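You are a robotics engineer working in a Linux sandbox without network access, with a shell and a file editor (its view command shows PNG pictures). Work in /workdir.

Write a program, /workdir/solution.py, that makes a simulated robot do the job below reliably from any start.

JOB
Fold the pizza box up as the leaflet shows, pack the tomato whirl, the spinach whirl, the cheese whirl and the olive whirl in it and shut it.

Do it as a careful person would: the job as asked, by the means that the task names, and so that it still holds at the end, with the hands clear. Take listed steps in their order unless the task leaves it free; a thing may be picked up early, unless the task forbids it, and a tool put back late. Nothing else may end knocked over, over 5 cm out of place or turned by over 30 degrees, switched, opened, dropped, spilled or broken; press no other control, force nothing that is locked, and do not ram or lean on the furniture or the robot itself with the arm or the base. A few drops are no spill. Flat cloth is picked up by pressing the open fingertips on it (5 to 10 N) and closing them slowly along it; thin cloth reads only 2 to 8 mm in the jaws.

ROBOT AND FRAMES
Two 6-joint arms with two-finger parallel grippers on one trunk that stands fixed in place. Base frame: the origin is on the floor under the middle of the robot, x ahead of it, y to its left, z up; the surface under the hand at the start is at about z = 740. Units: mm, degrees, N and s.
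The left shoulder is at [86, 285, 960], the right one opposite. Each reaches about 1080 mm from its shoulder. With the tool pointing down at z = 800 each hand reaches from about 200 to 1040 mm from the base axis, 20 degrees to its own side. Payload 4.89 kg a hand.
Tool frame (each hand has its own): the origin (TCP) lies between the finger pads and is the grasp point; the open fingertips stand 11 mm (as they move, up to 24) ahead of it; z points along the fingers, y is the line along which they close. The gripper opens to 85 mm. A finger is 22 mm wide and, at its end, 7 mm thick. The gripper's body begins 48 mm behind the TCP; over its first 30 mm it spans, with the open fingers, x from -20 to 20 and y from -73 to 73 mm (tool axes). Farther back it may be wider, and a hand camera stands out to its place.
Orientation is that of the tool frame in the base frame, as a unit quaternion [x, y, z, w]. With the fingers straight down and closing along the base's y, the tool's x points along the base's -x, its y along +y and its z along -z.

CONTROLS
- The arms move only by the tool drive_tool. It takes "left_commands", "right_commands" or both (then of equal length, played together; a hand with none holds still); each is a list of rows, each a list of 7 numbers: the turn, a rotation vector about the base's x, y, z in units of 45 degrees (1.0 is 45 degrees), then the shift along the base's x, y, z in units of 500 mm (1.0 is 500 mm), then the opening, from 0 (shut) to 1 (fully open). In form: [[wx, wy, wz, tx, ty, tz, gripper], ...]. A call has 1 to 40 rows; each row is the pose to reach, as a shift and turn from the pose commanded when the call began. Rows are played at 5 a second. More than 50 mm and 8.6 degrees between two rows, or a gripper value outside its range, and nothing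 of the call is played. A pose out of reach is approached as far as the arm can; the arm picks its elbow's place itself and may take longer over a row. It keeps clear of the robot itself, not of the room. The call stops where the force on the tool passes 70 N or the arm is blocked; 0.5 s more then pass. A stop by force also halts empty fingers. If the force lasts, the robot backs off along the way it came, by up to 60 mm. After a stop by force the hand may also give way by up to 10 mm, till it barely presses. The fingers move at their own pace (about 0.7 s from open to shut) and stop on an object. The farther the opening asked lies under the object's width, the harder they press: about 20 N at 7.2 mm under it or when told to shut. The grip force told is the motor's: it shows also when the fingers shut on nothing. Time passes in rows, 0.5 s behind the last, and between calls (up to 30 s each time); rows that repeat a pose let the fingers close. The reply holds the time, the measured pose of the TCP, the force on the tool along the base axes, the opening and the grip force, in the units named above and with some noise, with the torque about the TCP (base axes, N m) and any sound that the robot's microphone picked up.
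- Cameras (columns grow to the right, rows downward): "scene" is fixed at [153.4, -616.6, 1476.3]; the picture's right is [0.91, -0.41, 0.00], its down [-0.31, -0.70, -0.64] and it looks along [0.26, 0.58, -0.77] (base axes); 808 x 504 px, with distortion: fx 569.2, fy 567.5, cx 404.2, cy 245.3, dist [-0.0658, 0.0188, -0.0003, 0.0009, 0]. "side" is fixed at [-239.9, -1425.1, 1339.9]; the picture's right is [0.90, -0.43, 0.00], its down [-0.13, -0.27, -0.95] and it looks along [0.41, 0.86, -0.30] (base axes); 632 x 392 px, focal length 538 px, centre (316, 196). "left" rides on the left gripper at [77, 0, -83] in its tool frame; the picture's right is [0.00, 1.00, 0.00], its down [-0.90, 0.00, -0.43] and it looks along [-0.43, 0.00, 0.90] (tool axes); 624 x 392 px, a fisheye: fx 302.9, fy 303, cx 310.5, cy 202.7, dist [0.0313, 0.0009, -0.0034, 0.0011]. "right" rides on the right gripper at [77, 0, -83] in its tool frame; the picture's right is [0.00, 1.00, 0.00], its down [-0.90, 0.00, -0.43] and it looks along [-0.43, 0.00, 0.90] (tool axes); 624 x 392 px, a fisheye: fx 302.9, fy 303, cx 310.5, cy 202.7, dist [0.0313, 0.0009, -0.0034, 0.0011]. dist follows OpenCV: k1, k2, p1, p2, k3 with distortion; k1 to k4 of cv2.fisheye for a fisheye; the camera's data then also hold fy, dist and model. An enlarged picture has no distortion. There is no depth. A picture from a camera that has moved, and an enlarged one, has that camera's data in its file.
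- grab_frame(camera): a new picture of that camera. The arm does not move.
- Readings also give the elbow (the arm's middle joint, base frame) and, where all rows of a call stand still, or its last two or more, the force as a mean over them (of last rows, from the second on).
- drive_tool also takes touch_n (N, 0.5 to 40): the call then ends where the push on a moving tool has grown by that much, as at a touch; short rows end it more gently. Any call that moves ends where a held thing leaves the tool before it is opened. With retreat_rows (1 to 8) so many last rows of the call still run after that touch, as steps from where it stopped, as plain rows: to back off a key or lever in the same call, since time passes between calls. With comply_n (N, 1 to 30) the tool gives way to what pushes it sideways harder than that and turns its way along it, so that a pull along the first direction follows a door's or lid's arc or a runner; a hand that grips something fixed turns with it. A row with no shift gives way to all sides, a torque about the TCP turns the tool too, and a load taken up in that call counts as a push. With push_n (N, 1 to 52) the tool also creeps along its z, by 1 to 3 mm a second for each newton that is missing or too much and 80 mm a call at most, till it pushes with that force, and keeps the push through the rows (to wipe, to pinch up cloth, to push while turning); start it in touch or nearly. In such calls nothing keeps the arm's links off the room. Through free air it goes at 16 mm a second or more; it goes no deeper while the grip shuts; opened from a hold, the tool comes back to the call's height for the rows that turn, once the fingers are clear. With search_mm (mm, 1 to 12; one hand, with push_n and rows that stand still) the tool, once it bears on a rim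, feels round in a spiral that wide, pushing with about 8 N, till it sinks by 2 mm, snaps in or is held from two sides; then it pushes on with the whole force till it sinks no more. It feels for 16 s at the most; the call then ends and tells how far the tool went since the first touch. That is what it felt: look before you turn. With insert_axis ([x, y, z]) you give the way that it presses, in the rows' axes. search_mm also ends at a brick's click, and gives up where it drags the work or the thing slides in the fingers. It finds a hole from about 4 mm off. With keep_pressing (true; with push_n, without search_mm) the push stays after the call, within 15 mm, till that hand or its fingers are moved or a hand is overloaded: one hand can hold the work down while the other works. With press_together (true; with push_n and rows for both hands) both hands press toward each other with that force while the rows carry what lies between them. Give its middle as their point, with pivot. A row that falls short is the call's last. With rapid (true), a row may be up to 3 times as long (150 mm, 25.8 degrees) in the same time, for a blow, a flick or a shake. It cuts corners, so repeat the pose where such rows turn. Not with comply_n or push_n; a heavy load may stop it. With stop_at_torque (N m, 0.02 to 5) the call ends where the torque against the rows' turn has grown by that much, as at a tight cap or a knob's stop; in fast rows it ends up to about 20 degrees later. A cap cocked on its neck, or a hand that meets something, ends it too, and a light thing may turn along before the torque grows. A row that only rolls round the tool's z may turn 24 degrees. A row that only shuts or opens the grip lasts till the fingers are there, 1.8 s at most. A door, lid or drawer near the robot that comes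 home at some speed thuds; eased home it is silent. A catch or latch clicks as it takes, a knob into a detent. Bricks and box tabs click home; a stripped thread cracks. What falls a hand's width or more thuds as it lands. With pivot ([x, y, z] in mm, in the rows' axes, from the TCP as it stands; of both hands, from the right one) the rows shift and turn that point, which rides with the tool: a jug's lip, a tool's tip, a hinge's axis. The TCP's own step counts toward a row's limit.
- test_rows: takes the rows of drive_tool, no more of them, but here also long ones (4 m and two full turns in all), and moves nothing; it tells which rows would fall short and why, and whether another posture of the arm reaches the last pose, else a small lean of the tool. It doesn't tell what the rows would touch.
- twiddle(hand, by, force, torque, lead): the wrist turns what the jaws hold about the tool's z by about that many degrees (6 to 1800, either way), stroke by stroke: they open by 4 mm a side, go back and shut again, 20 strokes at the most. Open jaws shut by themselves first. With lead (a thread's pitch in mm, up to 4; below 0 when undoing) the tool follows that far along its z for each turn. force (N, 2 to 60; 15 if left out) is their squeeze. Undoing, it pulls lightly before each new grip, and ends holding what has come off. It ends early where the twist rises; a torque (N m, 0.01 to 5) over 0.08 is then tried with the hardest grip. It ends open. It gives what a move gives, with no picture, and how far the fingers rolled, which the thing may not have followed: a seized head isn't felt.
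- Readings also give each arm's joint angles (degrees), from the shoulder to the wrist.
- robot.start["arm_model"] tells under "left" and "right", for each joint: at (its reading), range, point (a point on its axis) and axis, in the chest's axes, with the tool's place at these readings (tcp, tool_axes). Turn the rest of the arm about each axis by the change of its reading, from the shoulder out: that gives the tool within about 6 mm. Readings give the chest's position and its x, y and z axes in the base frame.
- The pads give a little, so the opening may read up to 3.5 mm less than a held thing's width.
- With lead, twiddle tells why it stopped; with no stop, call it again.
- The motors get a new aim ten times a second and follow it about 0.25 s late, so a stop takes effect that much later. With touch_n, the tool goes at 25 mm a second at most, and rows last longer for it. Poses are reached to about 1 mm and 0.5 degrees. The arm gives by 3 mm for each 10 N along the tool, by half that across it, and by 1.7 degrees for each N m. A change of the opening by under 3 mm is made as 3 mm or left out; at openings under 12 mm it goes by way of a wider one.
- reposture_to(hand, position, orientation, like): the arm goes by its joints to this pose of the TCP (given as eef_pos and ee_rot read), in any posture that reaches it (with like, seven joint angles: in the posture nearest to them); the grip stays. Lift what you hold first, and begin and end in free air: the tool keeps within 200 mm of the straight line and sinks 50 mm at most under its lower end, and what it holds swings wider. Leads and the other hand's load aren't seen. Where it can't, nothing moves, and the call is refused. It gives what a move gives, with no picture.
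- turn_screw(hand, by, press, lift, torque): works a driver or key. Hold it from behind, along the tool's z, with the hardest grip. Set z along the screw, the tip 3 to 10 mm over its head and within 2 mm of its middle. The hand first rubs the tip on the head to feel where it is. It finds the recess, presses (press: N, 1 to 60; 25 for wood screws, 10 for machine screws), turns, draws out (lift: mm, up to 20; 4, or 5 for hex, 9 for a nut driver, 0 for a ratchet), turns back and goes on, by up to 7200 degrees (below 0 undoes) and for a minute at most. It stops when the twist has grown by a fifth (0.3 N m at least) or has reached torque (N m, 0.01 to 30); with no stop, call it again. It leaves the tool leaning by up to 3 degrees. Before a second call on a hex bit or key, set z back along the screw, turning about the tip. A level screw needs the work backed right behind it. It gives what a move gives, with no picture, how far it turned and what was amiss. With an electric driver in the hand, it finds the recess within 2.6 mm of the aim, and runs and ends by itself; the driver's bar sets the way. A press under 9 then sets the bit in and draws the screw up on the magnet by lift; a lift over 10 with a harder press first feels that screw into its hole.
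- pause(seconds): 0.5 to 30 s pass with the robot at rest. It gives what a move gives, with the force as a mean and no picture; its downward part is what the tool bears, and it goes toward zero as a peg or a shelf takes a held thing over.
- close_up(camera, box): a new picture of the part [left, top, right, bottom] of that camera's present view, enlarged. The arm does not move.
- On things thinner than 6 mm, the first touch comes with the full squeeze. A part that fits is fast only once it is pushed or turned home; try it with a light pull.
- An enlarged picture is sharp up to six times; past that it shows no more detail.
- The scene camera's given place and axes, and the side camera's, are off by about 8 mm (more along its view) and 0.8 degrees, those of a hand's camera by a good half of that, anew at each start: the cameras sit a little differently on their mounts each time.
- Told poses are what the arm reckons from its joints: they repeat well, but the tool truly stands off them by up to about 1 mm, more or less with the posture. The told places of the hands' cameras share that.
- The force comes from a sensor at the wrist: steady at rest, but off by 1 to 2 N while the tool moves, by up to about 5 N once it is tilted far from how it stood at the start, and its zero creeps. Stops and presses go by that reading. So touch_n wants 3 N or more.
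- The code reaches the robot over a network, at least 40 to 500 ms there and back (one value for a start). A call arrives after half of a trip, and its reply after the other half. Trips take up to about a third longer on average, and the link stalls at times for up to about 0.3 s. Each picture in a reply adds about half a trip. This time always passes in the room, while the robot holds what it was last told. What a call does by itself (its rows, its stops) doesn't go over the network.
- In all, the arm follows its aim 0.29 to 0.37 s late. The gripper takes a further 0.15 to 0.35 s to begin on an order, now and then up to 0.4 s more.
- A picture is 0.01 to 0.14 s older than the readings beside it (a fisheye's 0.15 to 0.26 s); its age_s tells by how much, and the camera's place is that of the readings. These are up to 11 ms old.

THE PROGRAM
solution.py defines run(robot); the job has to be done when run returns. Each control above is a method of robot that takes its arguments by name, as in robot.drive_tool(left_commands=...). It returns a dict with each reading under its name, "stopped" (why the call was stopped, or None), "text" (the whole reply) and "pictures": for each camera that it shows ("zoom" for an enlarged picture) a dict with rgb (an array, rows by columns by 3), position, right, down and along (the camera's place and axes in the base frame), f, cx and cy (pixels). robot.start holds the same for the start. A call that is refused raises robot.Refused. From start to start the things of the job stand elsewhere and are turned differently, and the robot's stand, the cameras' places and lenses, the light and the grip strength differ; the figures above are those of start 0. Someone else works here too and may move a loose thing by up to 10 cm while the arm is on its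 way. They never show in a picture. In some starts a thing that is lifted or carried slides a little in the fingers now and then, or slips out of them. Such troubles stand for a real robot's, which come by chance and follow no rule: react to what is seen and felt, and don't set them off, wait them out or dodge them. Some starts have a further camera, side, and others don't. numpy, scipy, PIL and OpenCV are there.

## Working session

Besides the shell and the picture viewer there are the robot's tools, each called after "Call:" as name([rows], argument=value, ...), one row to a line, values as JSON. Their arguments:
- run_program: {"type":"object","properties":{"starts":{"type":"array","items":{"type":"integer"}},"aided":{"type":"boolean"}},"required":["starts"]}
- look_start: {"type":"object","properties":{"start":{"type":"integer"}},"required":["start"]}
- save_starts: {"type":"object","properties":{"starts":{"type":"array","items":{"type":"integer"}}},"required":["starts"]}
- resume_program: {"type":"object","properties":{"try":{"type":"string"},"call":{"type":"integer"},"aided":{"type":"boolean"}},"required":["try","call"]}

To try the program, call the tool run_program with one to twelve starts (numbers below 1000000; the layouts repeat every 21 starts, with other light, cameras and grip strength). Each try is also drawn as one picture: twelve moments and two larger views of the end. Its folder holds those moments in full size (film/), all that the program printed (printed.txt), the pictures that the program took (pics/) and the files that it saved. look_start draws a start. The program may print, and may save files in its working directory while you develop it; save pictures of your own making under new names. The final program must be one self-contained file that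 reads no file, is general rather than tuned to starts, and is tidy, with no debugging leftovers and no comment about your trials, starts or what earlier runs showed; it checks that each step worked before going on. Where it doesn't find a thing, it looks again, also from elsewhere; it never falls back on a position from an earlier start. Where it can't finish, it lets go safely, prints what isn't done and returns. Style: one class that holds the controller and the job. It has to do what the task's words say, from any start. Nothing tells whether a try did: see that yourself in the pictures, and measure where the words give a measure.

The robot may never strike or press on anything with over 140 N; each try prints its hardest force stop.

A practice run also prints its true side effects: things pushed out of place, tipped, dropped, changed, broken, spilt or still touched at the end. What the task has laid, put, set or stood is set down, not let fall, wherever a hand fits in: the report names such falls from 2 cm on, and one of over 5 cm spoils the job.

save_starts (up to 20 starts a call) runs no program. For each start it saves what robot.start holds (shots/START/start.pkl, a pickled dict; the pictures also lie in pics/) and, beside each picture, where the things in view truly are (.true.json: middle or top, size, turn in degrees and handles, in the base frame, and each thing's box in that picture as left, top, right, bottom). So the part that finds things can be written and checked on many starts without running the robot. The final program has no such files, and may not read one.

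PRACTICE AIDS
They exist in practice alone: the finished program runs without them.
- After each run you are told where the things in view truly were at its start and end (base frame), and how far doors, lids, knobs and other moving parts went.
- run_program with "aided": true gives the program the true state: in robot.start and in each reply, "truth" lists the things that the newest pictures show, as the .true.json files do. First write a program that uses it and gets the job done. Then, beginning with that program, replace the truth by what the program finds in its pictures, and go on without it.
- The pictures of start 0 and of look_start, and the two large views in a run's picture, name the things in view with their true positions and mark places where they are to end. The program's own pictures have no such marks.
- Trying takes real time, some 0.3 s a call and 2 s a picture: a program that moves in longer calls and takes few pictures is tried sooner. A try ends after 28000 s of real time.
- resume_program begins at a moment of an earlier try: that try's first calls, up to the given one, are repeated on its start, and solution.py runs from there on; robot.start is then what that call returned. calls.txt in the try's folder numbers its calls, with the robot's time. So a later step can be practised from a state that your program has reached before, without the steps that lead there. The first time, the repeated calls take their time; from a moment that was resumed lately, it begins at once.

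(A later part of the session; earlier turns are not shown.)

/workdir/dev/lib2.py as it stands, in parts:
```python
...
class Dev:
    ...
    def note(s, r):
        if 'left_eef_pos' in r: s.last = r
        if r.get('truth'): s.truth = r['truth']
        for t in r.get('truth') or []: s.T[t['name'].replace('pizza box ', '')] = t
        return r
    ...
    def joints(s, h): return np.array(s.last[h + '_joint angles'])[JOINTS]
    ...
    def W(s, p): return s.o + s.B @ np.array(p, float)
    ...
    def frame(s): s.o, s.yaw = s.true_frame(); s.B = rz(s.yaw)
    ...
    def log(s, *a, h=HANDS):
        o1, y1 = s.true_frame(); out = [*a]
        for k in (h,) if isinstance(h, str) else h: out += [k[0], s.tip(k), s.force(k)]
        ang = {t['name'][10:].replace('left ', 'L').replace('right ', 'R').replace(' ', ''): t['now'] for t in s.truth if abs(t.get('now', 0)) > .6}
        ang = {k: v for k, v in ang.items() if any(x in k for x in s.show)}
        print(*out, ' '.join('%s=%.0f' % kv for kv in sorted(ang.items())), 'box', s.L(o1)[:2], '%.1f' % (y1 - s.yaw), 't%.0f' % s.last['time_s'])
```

View /workdir/m.png

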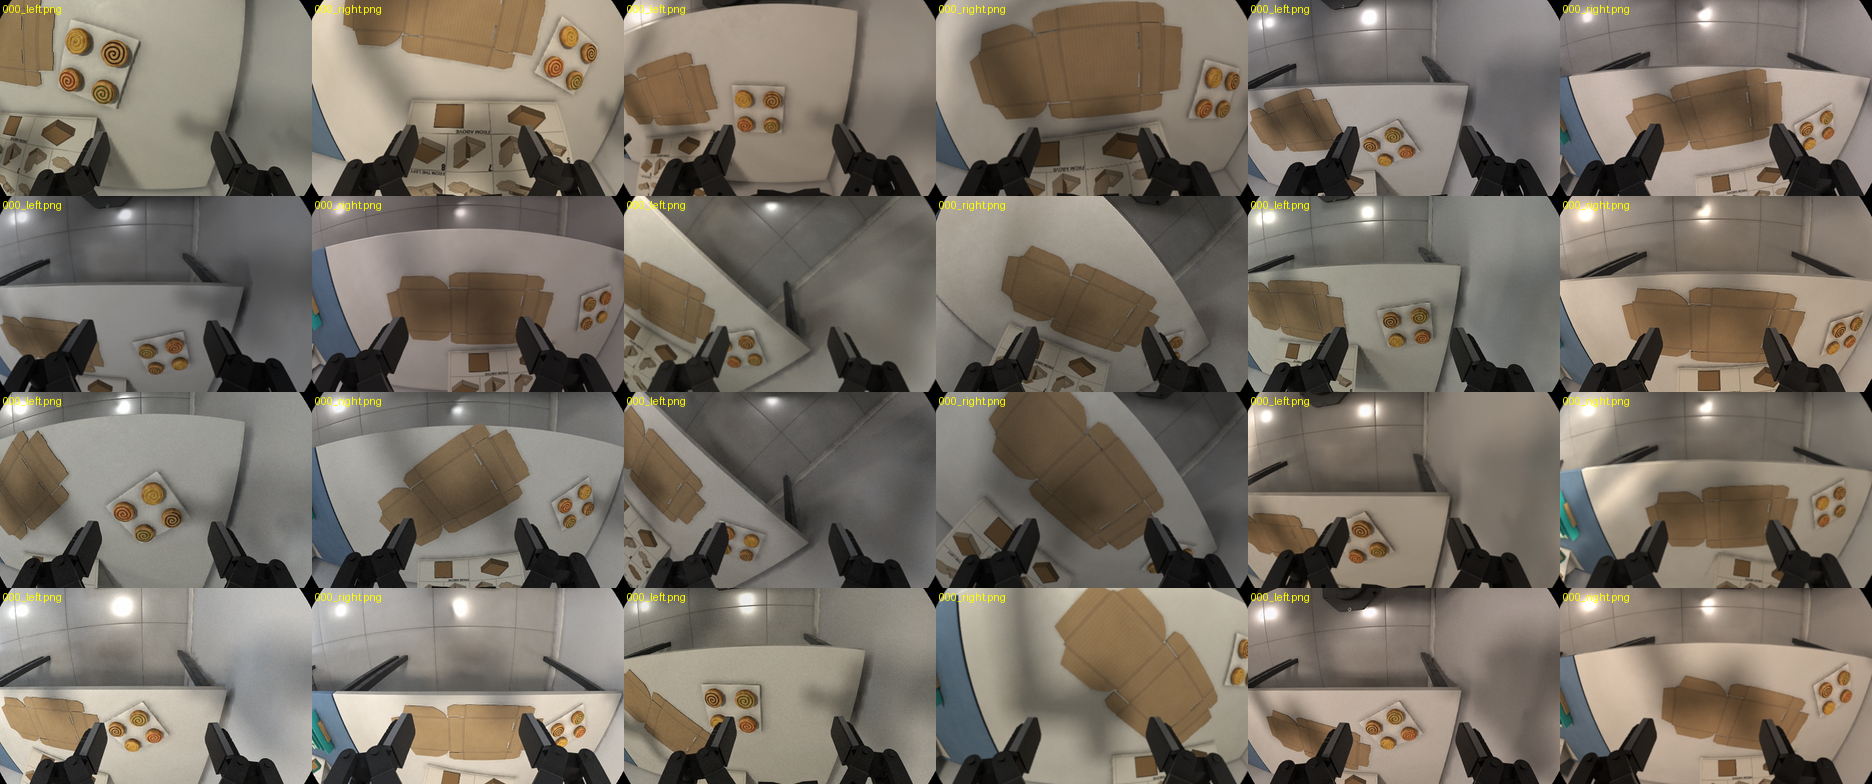

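```bash
mkdir -p /workdir/src; cd /workdir
cat > src/a_head.py <<'E'
"""Folds the pizza box as its leaflet shows, packs the four whirls and shuts the lid.

Lengths are in mm, angles in degrees, forces in N. The box frame has its origin on the table under the
middle of the box's floor: Y runs to the front wall, X to the side far from the robot, Z up.
"""
from collections import namedtuple
from itertools import permutations, product

import cv2
import numpy as np
from scipy.ndimage import map_coordinates
from scipy.optimize import least_squares
from scipy.spatial.transform import Rotation


def vec(*values):
    return np.array(values, float)


def sin(angle):
    return np.sin(np.radians(angle))


def cos(angle):
    return np.cos(np.radians(angle))


def unit(v):
    return v / (np.linalg.norm(v, axis=-1, keepdims=True) + 1e-9)


def dot(a, b):
    return np.sum(a * b, axis=-1)


def turn(axis, angle):
    return Rotation.from_rotvec(np.radians(angle) * axis).as_matrix()


def turn_between(start, end):
    return Rotation.from_matrix(end @ start.T).as_rotvec()


def mirrored(half):
    return half + [(-x, y) for x, y in reversed(half)]


X, Y, Z = np.eye(3)
TABLE = 740.0

# The blank, lying flat: each panel's parent, its direction from the crease, the crease's distance and its outline.
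HALF_CARD = 1.5
SIDE, FRONT, BACK, EAR, WING, LID, FLAP = 81.5, 86.5, 86.5, 83.2, 77.2, 134.4, 297.7
WALL, WING_DEPTH = 48.0, 39.3
Panel = namedtuple('Panel', 'parent outward crease outline')
PANELS = {
    'floor': Panel(None, Y, 0, mirrored([(SIDE, FRONT), (SIDE, -BACK)])),
    'front wall': Panel('floor', Y, FRONT, mirrored([(81, FRONT), (81, 134.5)])),
    'wall top': Panel('front wall', Y, 134.5, mirrored([(79, 134.5), (79, 141.4)])),
    'inner wall': Panel('wall top', Y, 141.4, mirrored([(78, 141.4), (75, 186), (60, 186), (58, 189), (28, 189),
                                                        (26, 186)])),
    'back wall': Panel('floor', -Y, BACK, mirrored([(81, -BACK), (81, -LID)])),
    'lid': Panel('back wall', -Y, LID, mirrored([(WING, -LID), (WING, -FLAP)])),
    'flap': Panel('lid', -Y, FLAP, mirrored([(70, -FLAP), (60, -337)])),
}
FLANKS = {'far': 1, 'near': -1}
for flank, sign in FLANKS.items():
    for name, parent, outward, crease, outline in (
            ('side', 'floor', sign * X, SIDE, [(SIDE, EAR), (129.8, EAR), (129.8, -EAR), (SIDE, -EAR)]),
            ('front ear', flank + ' side', Y, EAR, [(85, EAR), (85, 141), (118, 141), (128, 121), (128, EAR)]),
            ('back ear', flank + ' side', -Y, EAR, [(85, -EAR), (85, -137.5), (118, -137.5), (128, -117.5), (128, -EAR)]),
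            ('wing', 'lid', sign * X, WING, [(WING, -141), (92, -146), (105, -157), (113, -171), (116.5, -185),
                                             (116.5, -277), (WING, -291)])):
        PANELS[flank + ' ' + name] = Panel(parent, outward, crease, [(sign * x, y) for x, y in outline])
E
cat > dev/vtest0.py <<'E'
exec(open('/workdir/src/a_head.py').read())
import json,glob,sys
from PIL import Image
exec(open('/workdir/dev/lib2.py').read().split('def project')[1].split('ZERO =')[0].join(['def project','']))
def load(f):
    c=json.load(open(f[:-4]+'.json')); c['rgb']=np.array(Image.open(f).convert('RGB'))
    for k in ('position','right','down','along'): c[k]=np.array(c[k])
    return c
def truth(s):
    T={}
    for f in glob.glob(f'/workdir/shots/{s}/pics/*.true.json'):
        for t in json.load(open(f))['things']: T[t['name']]=t
    return T
E
python3 - <<'E'
exec(open('/workdir/dev/vtest0.py').read())
ims=[]
for s in (1,3,7,13,15,19):
    c=load(f'shots/{s}/pics/000_right.png'); f=c['rgb'].astype(np.float32)+4
    q=np.log(f[...,0]/f[...,2]); m=f.max(2)
    q0=np.median(q[m>60]); print(s,q0,np.percentile(q[m>60],[20,35,50,80,90,95,99.5]).round(2))
    ims.append(np.clip((q-q0+.2)/1.5*255,0,255).astype(np.uint8))
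Image.fromarray(np.vstack([np.hstack(ims[:3]),np.hstack(ims[3:])])).save('m.png')
E
```

```text
1 0.1961149 [0.15 0.17 0.2  0.56 0.58 0.59 1.07]
3 0.11279551 [0.09 0.1  0.11 0.32 0.53 0.54 0.9 ]
7 0.11477551 [0.09 0.1  0.11 0.21 0.52 0.54 0.64]
13 0.17988548 [0.14 0.16 0.18 0.22 0.58 0.6  0.96]
15 0.09097178 [0.03 0.06 0.09 0.14 0.5  0.53 0.87]
19 0.07929563 [0.05 0.06 0.08 0.13 0.49 0.5  0.84]
```

View /workdir/m.png

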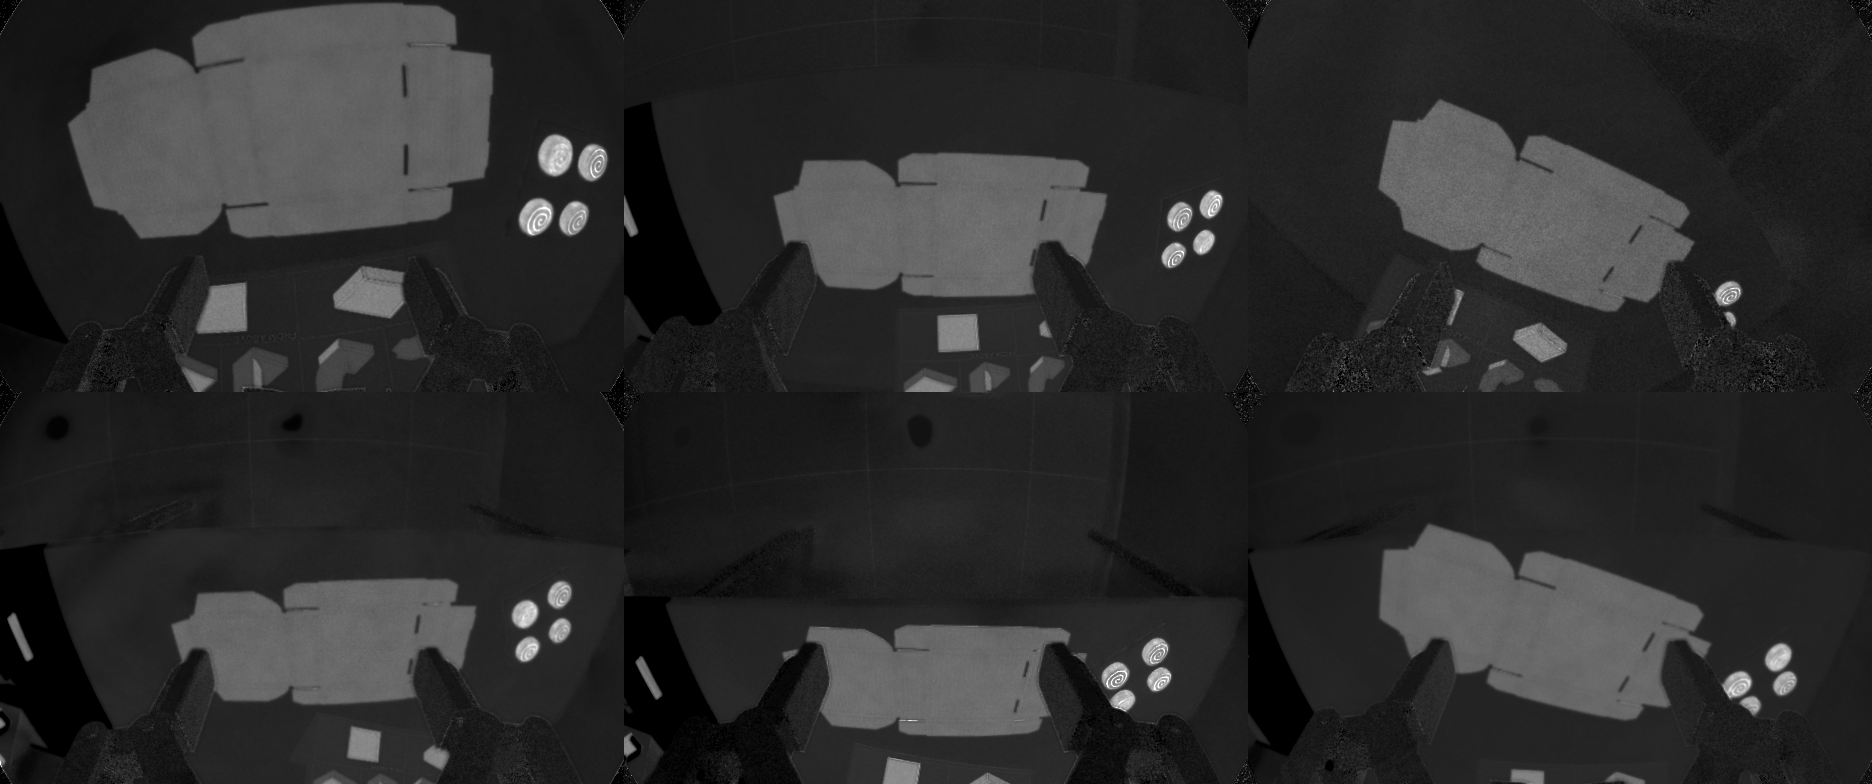

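```bash
cd /workdir; cat >> src/a_head.py <<'E'

# The arms and their grippers; gripper points are in tool axes, from the TCP.
HANDS = ('left', 'right')
OTHER = {'left': 'right', 'right': 'left'}
END = {'left': 1, 'right': -1}
ARM_BASE = {hand: vec(60, 420 * END[hand], 960) for hand in HANDS}
UPPER_ARM, FOREARM, WRIST_OFFSET, WRIST_LINK, TOOL_LENGTH = 425, 392, 134, 100, 242
JOINT_GIVE = vec(.22, .41, .1, 2.2, 2., 8.) * 1e-6
TIP = 23.9
TIP_CORNERS = np.array([(11 * a, 5.5 * b, TIP) for a in (1, -1) for b in (1, -1)])
FINGER_CORNERS = np.array([(a * x, b * y, TIP - back) for x, y, back in ((11, 5.5, 0), (11, 5.5, 24), (7, 12, 7), (7, 12, 24))
                           for a in (1, -1) for b in (1, -1)])
FINGER_BALLS = np.array([(0, 3, 12, 12), (0, 4, -4, 13), (0, 9, -20, 15), (0, 18, -36, 16)], float)
HAND_BALLS = np.array([(0, 42, -62, 21), (0, -42, -62, 21), (0, 0, -62, 28), (80, 0, -95, 28), (45, 0, -112, 20)]
                      + [(0, 0, z, 42) for z in (-105, -145, -185, -225, -262)], float)

Posture = namedtuple('Posture', 'slack balls pivots hinges')
View = namedtuple('View', 'camera data rgb tint card seen')
CARD_TINT = 0.42
E
cat > src/b_class.py <<'E'


class Trouble(Exception):
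    """A step did not go as planned."""


class PizzaBoxPacker:
    def __init__(self, robot):
        self.robot = robot
        self.reading = robot.start
        self.aimed = {hand: self.pose(hand) for hand in HANDS}
        self.opening = {hand: min(85., self.reading[hand + '_opening']) for hand in HANDS}
        self.state = dict.fromkeys(['x', 'y', 'yaw', 'blur', *PANELS, *product((*HANDS, 'scene'), range(6))], 0.)
        self.grey = {}
        self.rim, self.rim_panel = self.sample_rims()
        self.whirls = {}
        self.packed = {}
        self.table_edge = None

    # ---------------------------------------------------------------- the arms

    def pose(self, hand):
        return (np.array(self.reading[hand + '_eef_pos'], float),
                Rotation.from_quat(self.reading[hand + '_ee_rot']).as_matrix())

    @staticmethod
    def posture(hand, tcp, axes, opening=0.):
        """The elbow-up posture for tool poses: the slack to the arm's limits, balls that cover it, and its joints."""
        base, side, along = ARM_BASE[hand], END[hand], axes[..., 2]
        wrist = tcp - TOOL_LENGTH * along
        dx, dy = wrist[..., 0] - base[0], wrist[..., 1] - base[1]
        heading = np.arctan2(dy, dx) + side * np.arcsin(np.minimum(1, WRIST_OFFSET / np.hypot(dx, dy)))
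        ahead = np.stack([np.cos(heading), np.sin(heading), 0 * heading], -1)
        across = np.cross(Z, ahead)
        link = unit(np.cross(along, across))
        knuckle = wrist - WRIST_LINK * link
        out, up = dot(knuckle - base, ahead), knuckle[..., 2] - base[2]
        span = np.hypot(out, up)
        roll = np.degrees(np.arccos(np.clip(-dot(axes[..., 0], link), -1, 1)))
        slack = np.minimum(np.minimum(UPPER_ARM + FOREARM - 10 - span, out - 120), 3 * (165 - roll))
        if opening is None:
            return Posture(slack, None, None, None)
        lift = np.arctan2(up, out) + np.arccos(np.clip((UPPER_ARM ** 2 + span ** 2 - FOREARM ** 2) / (2 * UPPER_ARM * span), -1, 1))
        elbow = base + UPPER_ARM * (np.cos(lift)[..., None] * ahead + np.sin(lift)[..., None] * Z)
        inward = -side * across
        limbs = ((base + 138 * inward, elbow + 138 * inward, 57, 6), (elbow + 7 * inward, knuckle - 127 * inward, 42, 9),
                 (knuckle - 147 * inward, knuckle, 42, 4), (knuckle - 10 * link, wrist, 42, 3))
        balls = [np.concatenate([a + (b - a) * t, np.full((*span.shape, 1), radius)], -1)
                 for a, b, radius, count in limbs for t in np.linspace(0, 1, count)]
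        finger = FINGER_BALLS + vec(0, opening / 2, -opening ** 2 / 560, 0)
        for ball in np.vstack([HAND_BALLS, finger, finger * vec(1, -1, 1, 1)]):
            balls.append(np.concatenate([tcp + axes @ ball[:3], np.full((*span.shape, 1), ball[3])], -1))
        return Posture(slack, np.stack(balls, -2), (base, base, elbow, knuckle, knuckle, wrist),
                       (Z, across, across, across, link, along))
E
cat > src/d_vision.py <<'E'

    # ---------------------------------------------------------------- the box in the pictures

    @staticmethod
    def sample_rims(spacing=5.):
        """Points round every panel of the flat blank, and the panel that each belongs to."""
        points, owners = [], []
        for index, panel in enumerate(PANELS.values()):
            corners = np.array([(x, y, HALF_CARD) for x, y in panel.outline])
            for a, b in zip(corners, np.roll(corners, -1, 0)):
                count = int(np.ceil(np.linalg.norm(b - a) / spacing))
                points += list(np.linspace(a, b, count, endpoint=False))
                owners += [index] * count
        return np.array(points), np.array(owners)

    @staticmethod
    def panel_frames(state):
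        """For each panel, the turn and shift that take it from the flat blank to its place in the base frame."""
        frames = {None: (turn(Z, state['yaw']), vec(state['x'], state['y'], TABLE))}
        for name, panel in PANELS.items():
            axes, shift = frames[panel.parent]
            if state[name]:
                crease = panel.outward * panel.crease + HALF_CARD * Z
                fold = turn(np.cross(panel.outward, Z), state[name])
                axes, shift = axes @ fold, shift + axes @ (crease - fold @ crease)
            frames[name] = axes, shift
        return [np.array(part) for part in zip(*(frames[name] for name in PANELS))]

    def rim_points(self, state):
        """The rim points on the card's two faces."""
        axes, shifts = (part[self.rim_panel] for part in self.panel_frames(state))
        middle = np.einsum('nij,nj->ni', axes, self.rim) + shifts
        return np.stack([middle - HALF_CARD * axes[..., 2], middle + HALF_CARD * axes[..., 2]])

    @staticmethod
    def camera_pose(camera, data, state):
        """A camera's place and axes, corrected for how it sits on its mount."""
        mount = np.array([state[camera, i] for i in range(6)])
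        axes = np.array([data['right'], data['down'], data['along']], float).T
        return data['position'] + axes @ mount[:3], axes @ turn(mount[3:], 1)

    def project(self, view, points, state=None):
        data = view.data
        position, axes = self.camera_pose(view.camera, data, state or self.state)
        x, y, z = np.moveaxis((points - position) @ axes, -1, 0)
        k = data.get('dist', np.zeros(5))
        if data.get('model') == 'fisheye':
            radius = np.hypot(x, y) + 1e-9
            angle = np.minimum(np.arctan2(radius, z), 1.7)
            scale = angle * np.polyval([*k[3::-1], 1], angle ** 2) / radius
            a, b = x * scale, y * scale
        else:
            a, b = np.clip([x, y] / np.maximum(z, 1), -1.5, 1.5)
            square = a * a + b * b
            scale = np.polyval([k[4], k[1], k[0], 1], square)
            a, b = (a * scale + 2 * k[2] * a * b + k[3] * (square + 2 * a * a),
                    b * scale + 2 * k[3] * a * b + k[2] * (square + 2 * b * b))
        return np.stack([data['f'] * a + data['cx'], data.get('fy', data['f']) * b + data['cy']], -1)

    @staticmethod
    def sample(image, pixels, outside=0.):
        return map_coordinates(image, [pixels[..., 1], pixels[..., 0]], order=1, cval=outside)

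    def make_view(self, camera, data):
        """Marks how much like card each pixel's colour is, and which pixels the arms leave free."""
        rgb = cv2.GaussianBlur(data['rgb'].astype(np.float32), (0, 0), .6) + 4
        tint, light = np.log(rgb[..., 0] / rgb[..., 2]), rgb.max(2)
        dark = light < .3 * np.percentile(light, 90)
        tint -= self.grey.setdefault(camera, np.percentile(tint[~dark], 40))
        card = np.clip(tint / CARD_TINT, 0, 1)
        seen = (~dark | (cv2.blur(card, (5, 5)) > .6)).astype(np.uint8)
        view = View(camera, data, rgb, tint, card, seen)
        position, axes = self.camera_pose(camera, data, self.state)
        ring = np.linspace(0, 360, 16, endpoint=False)[:, None]
        for hand in HANDS:
            for *centre, radius in self.posture(hand, *self.pose(hand), self.reading[hand + '_opening']).balls:
                ray = centre - position
                if ray @ axes[:, 2] > radius:
                    right = unit(np.cross(axes[:, 1], ray))
                    circle = centre + (radius + 2) * (cos(ring) * right + sin(ring) * np.cross(unit(ray), right))
                    cv2.fillPoly(seen, [self.project(view, circle).astype(np.int32)], 0)
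        return view._replace(seen=seen.astype(np.float32))

    def look(self, cameras=HANDS):
        views = []
        for camera in cameras:
            reply = self.note(self.robot.grab_frame(camera=camera))
            views.append(self.make_view(camera, reply['pictures'][camera]))
        return views

    def cover(self, view, pixels):
        """The pixels that the box covers, given where its rim points lie in the picture."""
        mask = np.zeros(view.card.shape, np.uint8)
        for face in np.round(pixels * 8).astype(np.int32):
            for outline in np.split(face, np.flatnonzero(np.diff(self.rim_panel)) + 1):
                cv2.fillPoly(mask, [outline], 1, shift=3)
        return mask

    def overlap(self, views, state):
        """How well the box in this state covers the card in the pictures, and nothing else."""
        points = self.rim_points(state)[1:]
        score = 0.
        for view in views:
            mask = self.cover(view, self.project(view, points, state))
            votes = cv2.sumElems(cv2.copyTo((2 * view.card - 1) * view.seen, mask))[0]
            score += votes * (view.data['position'][2] - TABLE) ** 2 / view.data['f'] ** 2
        return score

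    def search(self, views, **choices):
        """Takes the best of all combinations of the choices into the state."""
        trials = [{**self.state, **dict(zip(choices, values))} for values in product(*choices.values())]
        self.state = max(trials, key=lambda state: self.overlap(views, state))

    def find_edges(self, view, points, reach):
        """Pairs the rim points on the box's silhouette with the card's edges, looked for up to reach pixels away."""
        pixels = self.project(view, points)
        mask = self.cover(view, pixels).astype(np.float32)
        ahead, behind = np.roll(pixels[0], -1, 0) - pixels[0], pixels[0] - np.roll(pixels[0], 1, 0)
        straight = np.flatnonzero((dot(unit(ahead), unit(behind)) > .95) & (np.linalg.norm(ahead, axis=1) > 1))
        normal = unit(ahead + behind)[straight] @ [[0, 1], [-1, 0]]
        index, normal = np.tile(straight, 2), np.vstack([normal, -normal])
        face = (dot(pixels[1, index] - pixels[0, index], normal) > 0).astype(int)
        line = lambda offsets: pixels[face, index][:, None] + np.asarray(offsets)[:, None] * normal[:, None]
        free = ((self.sample(mask, line([2, 4, 6])).max(1) < .3)
                & (self.sample(view.seen, line([-5, -2, 2, 5])).min(1) > .9))
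        index, normal, face = index[free], normal[free], face[free]
        offsets = np.arange(-reach - 4, reach + 5)
        card, seen = self.sample(view.card, line(offsets)), self.sample(view.seen, line(offsets))
        windows = np.lib.stride_tricks.sliding_window_view(card, 9, 1)
        steps = windows[..., :4].mean(2) - windows[..., 5:].mean(2)
        steps *= np.lib.stride_tricks.sliding_window_view(seen, 9, 1).min(2) > .9
        best = np.argmax(steps - .15 * np.abs(offsets[4:-4]) / reach, 1)
        rows = np.arange(len(best))
        inside, outside = windows[rows, best, :2].mean(1), windows[rows, best, 7:].mean(1)
        share = (windows[rows, best, 2:7] - outside[:, None]) / np.maximum(inside - outside, .3)[:, None]
        miss = offsets[4:-4][best] + share.sum(1) - 2.5
        return face, index, normal, dot(pixels[face, index], normal) + miss, steps[rows, best] > .55

    def fit(self, views, leeway):
        """Fits the named parts of the state, each within about its leeway, to the card's edges.

        Returns the share of each panel's silhouette that was found, and how exact each fitted value is.
        """
        leeway = {'blur': .5, **leeway}
        names, spread = list(leeway), np.array(list(leeway.values()))
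        before = np.array([self.state[name] for name in names])
        for reach in (14, 10, 7, 5, 4, 3, 3):
            points = self.rim_points(self.state)
            edges = [self.find_edges(view, points, reach) for view in views]

            def misses(state):
                moved = self.rim_points(state)
                return np.concatenate([dot(self.project(view, moved[face, index], state), normal) + state['blur'] - target
                                       for view, (face, index, normal, target, _) in zip(views, edges)])

            miss, found = misses(self.state), np.concatenate([edge[4] for edge in edges])
            slopes = np.array([misses({**self.state, name: self.state[name] + .01}) - miss for name in names]).T / .01
            offset = np.array([self.state[name] for name in names]) - before
            change = np.zeros(len(names))
            for _ in range(4):
                weight = found / (1 + ((miss + slopes @ change) / (reach / 4)) ** 2) / 4
                variance = np.linalg.inv(slopes.T * weight @ slopes + np.diag(spread ** -2.))
                change = -variance @ (slopes.T @ (weight * miss) + offset / spread ** 2)
            self.state.update({name: self.state[name] + step for name, step in zip(names, change)})
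        owner = self.rim_panel[np.concatenate([edge[1] for edge in edges])]
        matched = found & (np.abs(miss) < 2.5)
        support = {name: (matched[owner == i].sum() + .5) / ((owner == i).sum() + 1) for i, name in enumerate(PANELS)}
        support['all'] = matched.sum() / (len(matched) + 10)
        return support, dict(zip(names, np.sqrt(np.diag(variance))))
E
cat > dev/offl.py <<'E'
import json,glob,sys,pickle,time,os
from PIL import Image
src=''.join(open(f).read() for f in sorted(glob.glob('/workdir/src/[a-y]_*.py')))
exec(compile(src,'src','exec'))
np.set_printoptions(precision=1,suppress=True,linewidth=200)
class Fake:
    def __init__(s,start): s.start=start
def shot(s):
    st=pickle.load(open(f'/workdir/shots/{s}/start.pkl','rb')); return PizzaBoxPacker(Fake(st)),st
def truth(s):
    T={}
    for f in glob.glob(f'/workdir/shots/{s}/pics/*.true.json'):
        for t in json.load(open(f))['things']: T[t['name']]=t
    return T
def overlay(j,v,scale=1):
    im=cv2.resize(v.data['rgb'],None,fx=scale,fy=scale,interpolation=cv2.INTER_CUBIC).astype(np.float32)
    im=np.clip(im*(200/np.percentile(im,95)),0,255); s=cv2.resize(v.seen,None,fx=scale,fy=scale); im[...,2]+=60*(1-s); im=np.clip(im,0,255).astype(np.uint8)
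    P=j.rim_points(j.state); u=j.project(v,P)
    for p in u[1]: cv2.circle(im,tuple(np.round(((p+.5)*scale-.5)).astype(int)),0,(255,255,255),-1)
    face,idx,n,t,ok=j.find_edges(v,P,4); q=u[face,idx]; m=t-dot(q,n)
    for p,o,mm in zip(q,ok,m): cv2.circle(im,tuple(np.round(((p+.5)*scale-.5)).astype(int)),1,(0,255,0) if o and abs(mm)<2.5 else (255,0,0),-1)
    return im
def grid(ims,cols,out='/workdir/m.png'):
    h=max(i.shape[0] for i in ims); w=max(i.shape[1] for i in ims); W=np.zeros((h*((len(ims)+cols-1)//cols),w*cols,3),np.uint8)
    for k,i in enumerate(ims): W[k//cols*h:k//cols*h+i.shape[0],k%cols*w:k%cols*w+i.shape[1]]=i
    Image.fromarray(W).save(out)
E
python3 - <<'E'
exec(open('/workdir/dev/offl.py').read())
ims=[];acc=0;wt=0
xs=np.arange(-150,150,.25); ys=np.arange(-350,205,.25); YY,XX=np.meshgrid(ys,xs)
for s in list(range(21))+[26,47,68,89]:
    j,st=shot(s); T=truth(s); b=T['pizza box']
    j.state.update(x=b['centre'][0],y=b['centre'][1],yaw=b['yaw']%360-180)
    v=j.make_view('right',st['pictures']['right']); t=time.time()
    sup,err=j.fit([v],{('right',i):(6 if i<3 else .8) for i in range(6)})
    print(s,'%.2f'%sup['all'],np.array([j.state['right',i] for i in range(6)]),'blur %.2f'%j.state['blur'],'%.2fs'%(time.time()-t))
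    if s in (1,3,7,15): ims.append(overlay(j,v,1.5))
    P=np.stack([XX,YY,0*XX+2.5],-1)@turn(Z,j.state['yaw']).T+vec(j.state['x'],j.state['y'],TABLE); u=j.project(v,P).astype(np.float32)
    w=cv2.remap(v.seen,u[...,0],u[...,1],cv2.INTER_LINEAR)*(400/np.linalg.norm(P-v.data['position'],axis=-1))**4
    acc=acc+w*cv2.remap(v.card,u[...,0],u[...,1],cv2.INTER_LINEAR); wt=wt+w
np.save('/tmp/avg.npy',acc/(wt+1e-9)); grid(ims,2)
E
```

```text
0 0.93 [ 1.7  3.1 -0.5 -0.3 -0.1 -0.5] blur -0.02 0.07s
1 0.93 [ 1.8 -2.7 -7.  -0.1  0.3  0.1] blur -0.36 0.07s
2 0.95 [-1.7 -0.7  6.5 -1.   0.2  0. ] blur -0.15 0.06s
3 0.94 [ 6.   0.9  6.8 -1.2  0.2  0.4] blur -0.03 0.06s
4 0.94 [-3.8 -1.9 -2.1 -0.2  0.6 -0.1] blur -0.26 0.06s
5 0.96 [ 2.7 -1.  -3.8 -0.7  0.3  0.6] blur -0.36 0.06s
6 0.94 [-1.  -1.9  3.4 -0.8  0.1  0. ] blur -0.21 0.06s
7 0.96 [ 2.2 -3.3  1.4 -0.4 -0.  -0.3] blur -0.15 0.06s
8 0.96 [ 3.2 -5.9  1.5 -0.5 -0.4 -0. ] blur -0.14 0.05s
9 0.96 [-1.   0.4 -3.1 -0.4  0.5  0.3] blur -0.28 0.08s
10 0.94 [ 2.5 -1.7  2.9 -0.2 -0.3  0.6] blur -0.06 0.07s
11 0.96 [ 4.9  0.6  2.6 -0.3 -0.7  0.4] blur -0.08 0.07s
12 0.92 [ 0.1 -1.5  6.1 -0.5 -0.3  0.3] blur -0.02 0.07s
13 0.96 [-0.4 -3.1 -2.  -0.5  0.2  0.1] blur -0.28 0.07s
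14 0.96 [ 2.2 -3.8 -1.2 -0.2  0.  -0.4] blur -0.11 0.08s
15 0.93 [ 1.   0.4  2.1 -0.1  0.2 -0.1] blur -0.03 0.05s
16 0.95 [ 3.6 -3.5  0.1 -0.8  0.2 -0.6] blur -0.20 0.07s
17 0.96 [ 0.5 -0.2  2.7 -0.  -0.1  0. ] blur -0.19 0.08s
18 0.96 [ 2.4 -3.6  2.1 -0.2 -0.3 -0.2] blur -0.05 0.07s
19 0.95 [ 2.3 -0.7 -0.2 -0.5 -0.3 -0.5] blur -0.06 0.06s
20 0.95 [ 6.6 -4.5  2.5 -0.2 -0.1 -0.6] blur -0.13 0.08s
26 0.96 [ 2.1 -2.6 -2.8 -0.7 -0.1 -0. ] blur -0.21 0.08s
47 0.97 [ 1.2 -3.9 -4.7 -0.5  0.  -0. ] blur -0.34 0.07s
68 0.97 [ 0.9 -0.9  3.4 -0.8 -0.  -0.1] blur -0.21 0.08s
89 0.95 [-3.2 -3.8 11.5 -0.9  0.2  0.3] blur -0.03 0.05s
```

View /workdir/m.png

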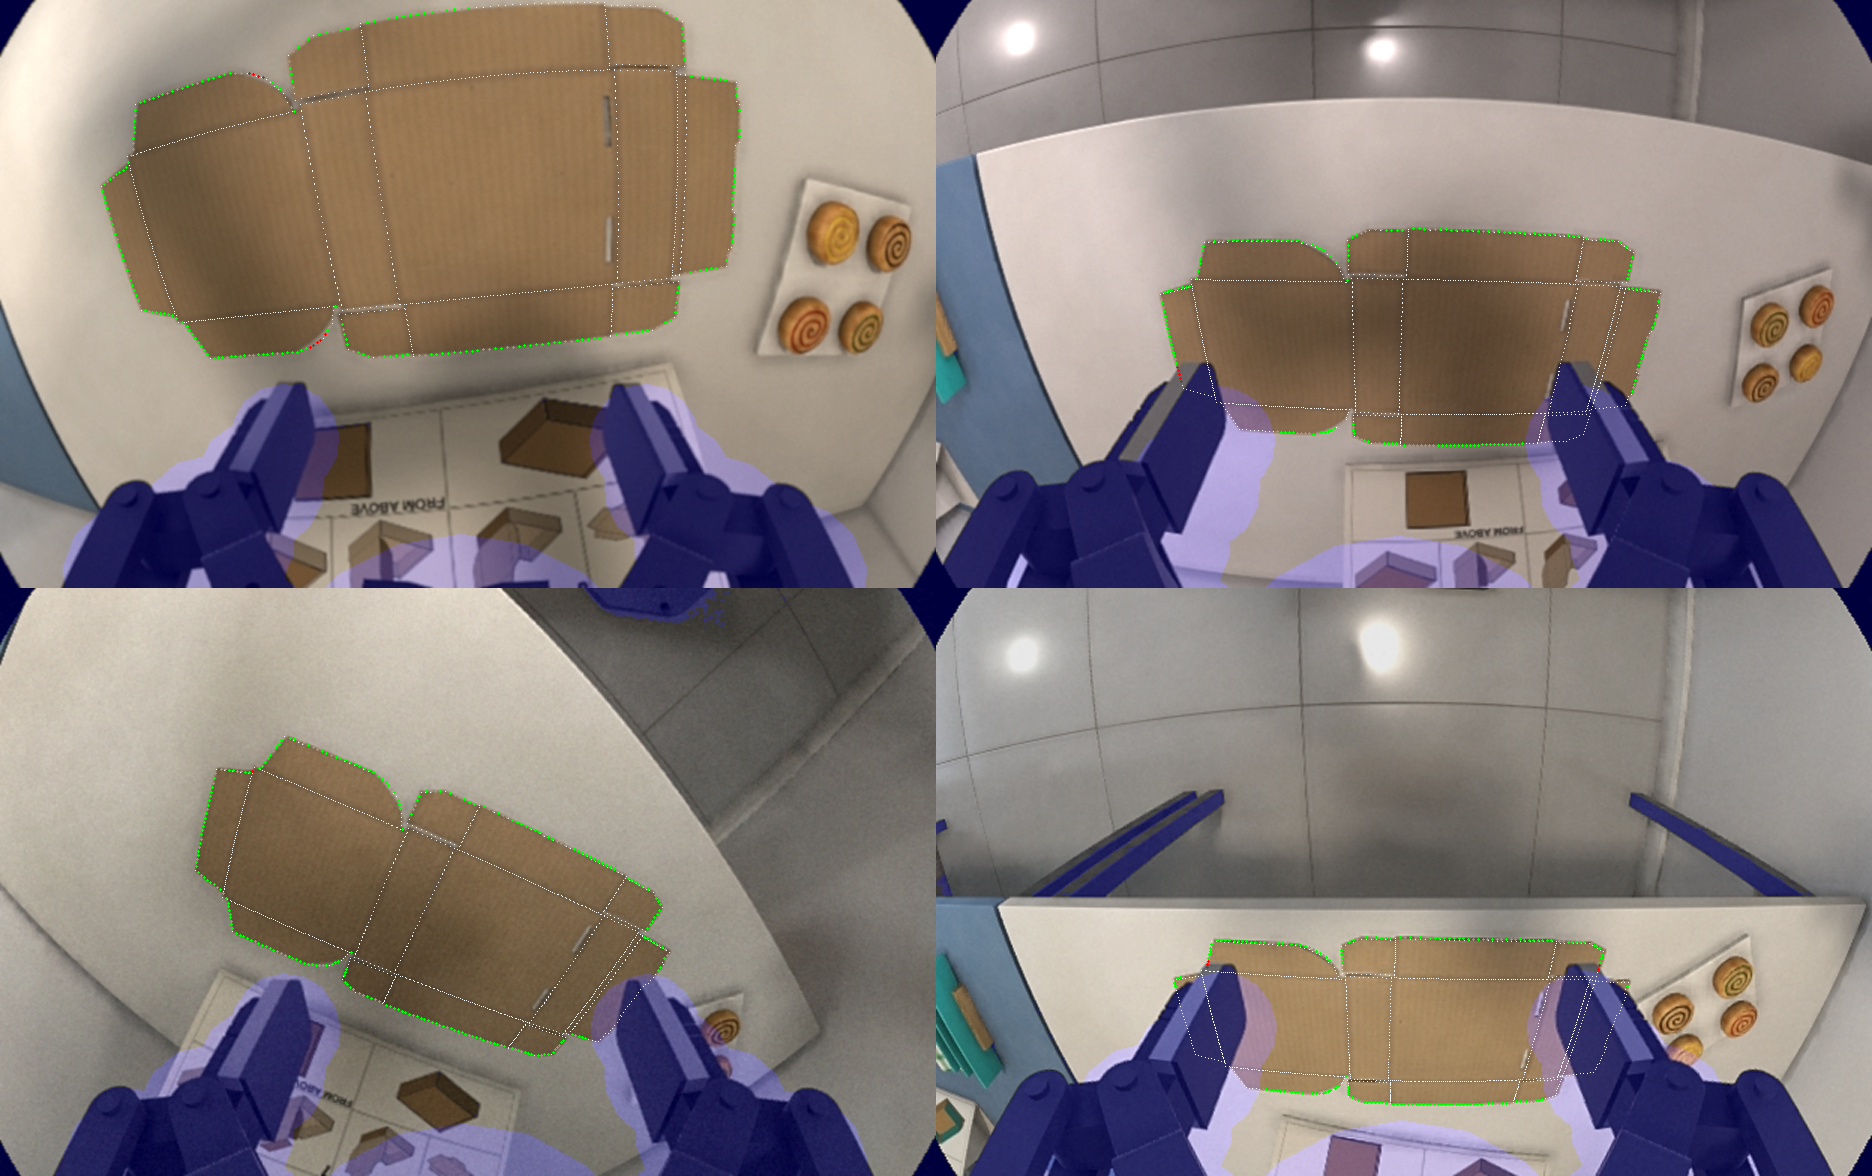

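```bash
cd /workdir; python3 - <<'E'
exec(open('/workdir/dev/offl.py').read())
A=np.load('/tmp/avg.npy'); xs=np.arange(-150,150,.25); ys=np.arange(-350,205,.25)
S=(A[1:]+A[1:][::-1])/2; xs=xs[1:]
H=S[xs>=0]; x2=xs[xs>=0]
c=max(cv2.findContours((H>.47).astype(np.uint8),cv2.RETR_EXTERNAL,cv2.CHAIN_APPROX_NONE)[0],key=len)
p=cv2.approxPolyDP(c,1.6,True)[:,0]; print([(round(x2[b],1),round(ys[a],1)) for a,b in p])
im=cv2.cvtColor((np.clip(H,0,1)*255).astype(np.uint8),cv2.COLOR_GRAY2RGB)
for P in PANELS.values():
    q=np.array([((y+350)*4,x*4) for x,y in P.outline]); cv2.polylines(im,[np.round(q).astype(np.int32)],True,(255,0,0),1)
Image.fromarray(np.vstack([im[150:,:1110],im[150:,1110:]])).save('m.png')
E
```

```text
[(np.float64(0.0), np.float64(-337.0)), (np.float64(56.8), np.float64(-337.0)), (np.float64(59.2), np.float64(-336.2)), (np.float64(61.2), np.float64(-333.5)), (np.float64(70.8), np.float64(-301.5)), (np.float64(72.8), np.float64(-298.5)), (np.float64(75.8), np.float64(-297.2)), (np.float64(77.0), np.float64(-296.0)), (np.float64(78.8), np.float64(-290.8)), (np.float64(82.5), np.float64(-288.5)), (np.float64(114.8), np.float64(-275.8)), (np.float64(116.0), np.float64(-274.5)), (np.float64(116.8), np.float64(-272.5)), (np.float64(116.8), np.float64(-185.0)), (np.float64(109.5), np.float64(-170.0)), (np.float64(100.0), np.float64(-155.8)), (np.float64(92.0), np.float64(-147.5)), (np.float64(86.8), np.float64(-144.0)), (np.float64(79.5), np.float64(-141.8)), (np.float64(78.2), np.float64(-140.5)), (np.float64(77.8), np.float64(-138.5)), (np.float64(78.8), np.float64(-136.2)), (np.float64(81.8), np.float64(-133.5)), (np.float64(83.2), np.float64(-129.0)), (np.float64(85.0), np.float64(-136.0)), (np.float64(86.0), np.float64(-137.5)), (np.float64(87.5), np.float64(-138.2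)), (np.float64(114.0), np.float64(-138.5)), (np.float64(116.8), np.float64(-138.0)), (np.float64(118.0), np.float64(-137.2)), (np.float64(119.8), np.float64(-134.8)), (np.float64(127.5), np.float64(-118.2)), (np.float64(127.5), np.float64(-86.8)), (np.float64(129.2), np.float64(-82.2)), (np.float64(129.8), np.float64(-55.2)), (np.float64(129.5), np.float64(78.8)), (np.float64(127.5), np.float64(85.5)), (np.float64(127.5), np.float64(121.2)), (np.float64(126.2), np.float64(125.0)), (np.float64(119.2), np.float64(139.0)), (np.float64(116.5), np.float64(141.5)), (np.float64(88.5), np.float64(141.8)), (np.float64(85.8), np.float64(140.0)), (np.float64(85.0), np.float64(136.2)), (np.float64(83.5), np.float64(134.2)), (np.float64(80.8), np.float64(134.5)), (np.float64(79.0), np.float64(136.5)), (np.float64(78.5), np.float64(139.5)), (np.float64(76.5), np.float64(178.5)), (np.float64(75.8), np.float64(184.0)), (np.float64(73.2), np.float64(186.0)), (np.float64(64.8), np.float64(186.2)), (np.float64(59.5), np.float64(188.8)), (np.float64(56.5), np.float64(189.2)), (np.float64(31.5), np.float64(189.0)), (np.float64(26.5), np.float64(186.5)), (np.float64(23.2), np.float64(186.0)), (np.float64(0.0), np.float64(186.0))]
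```

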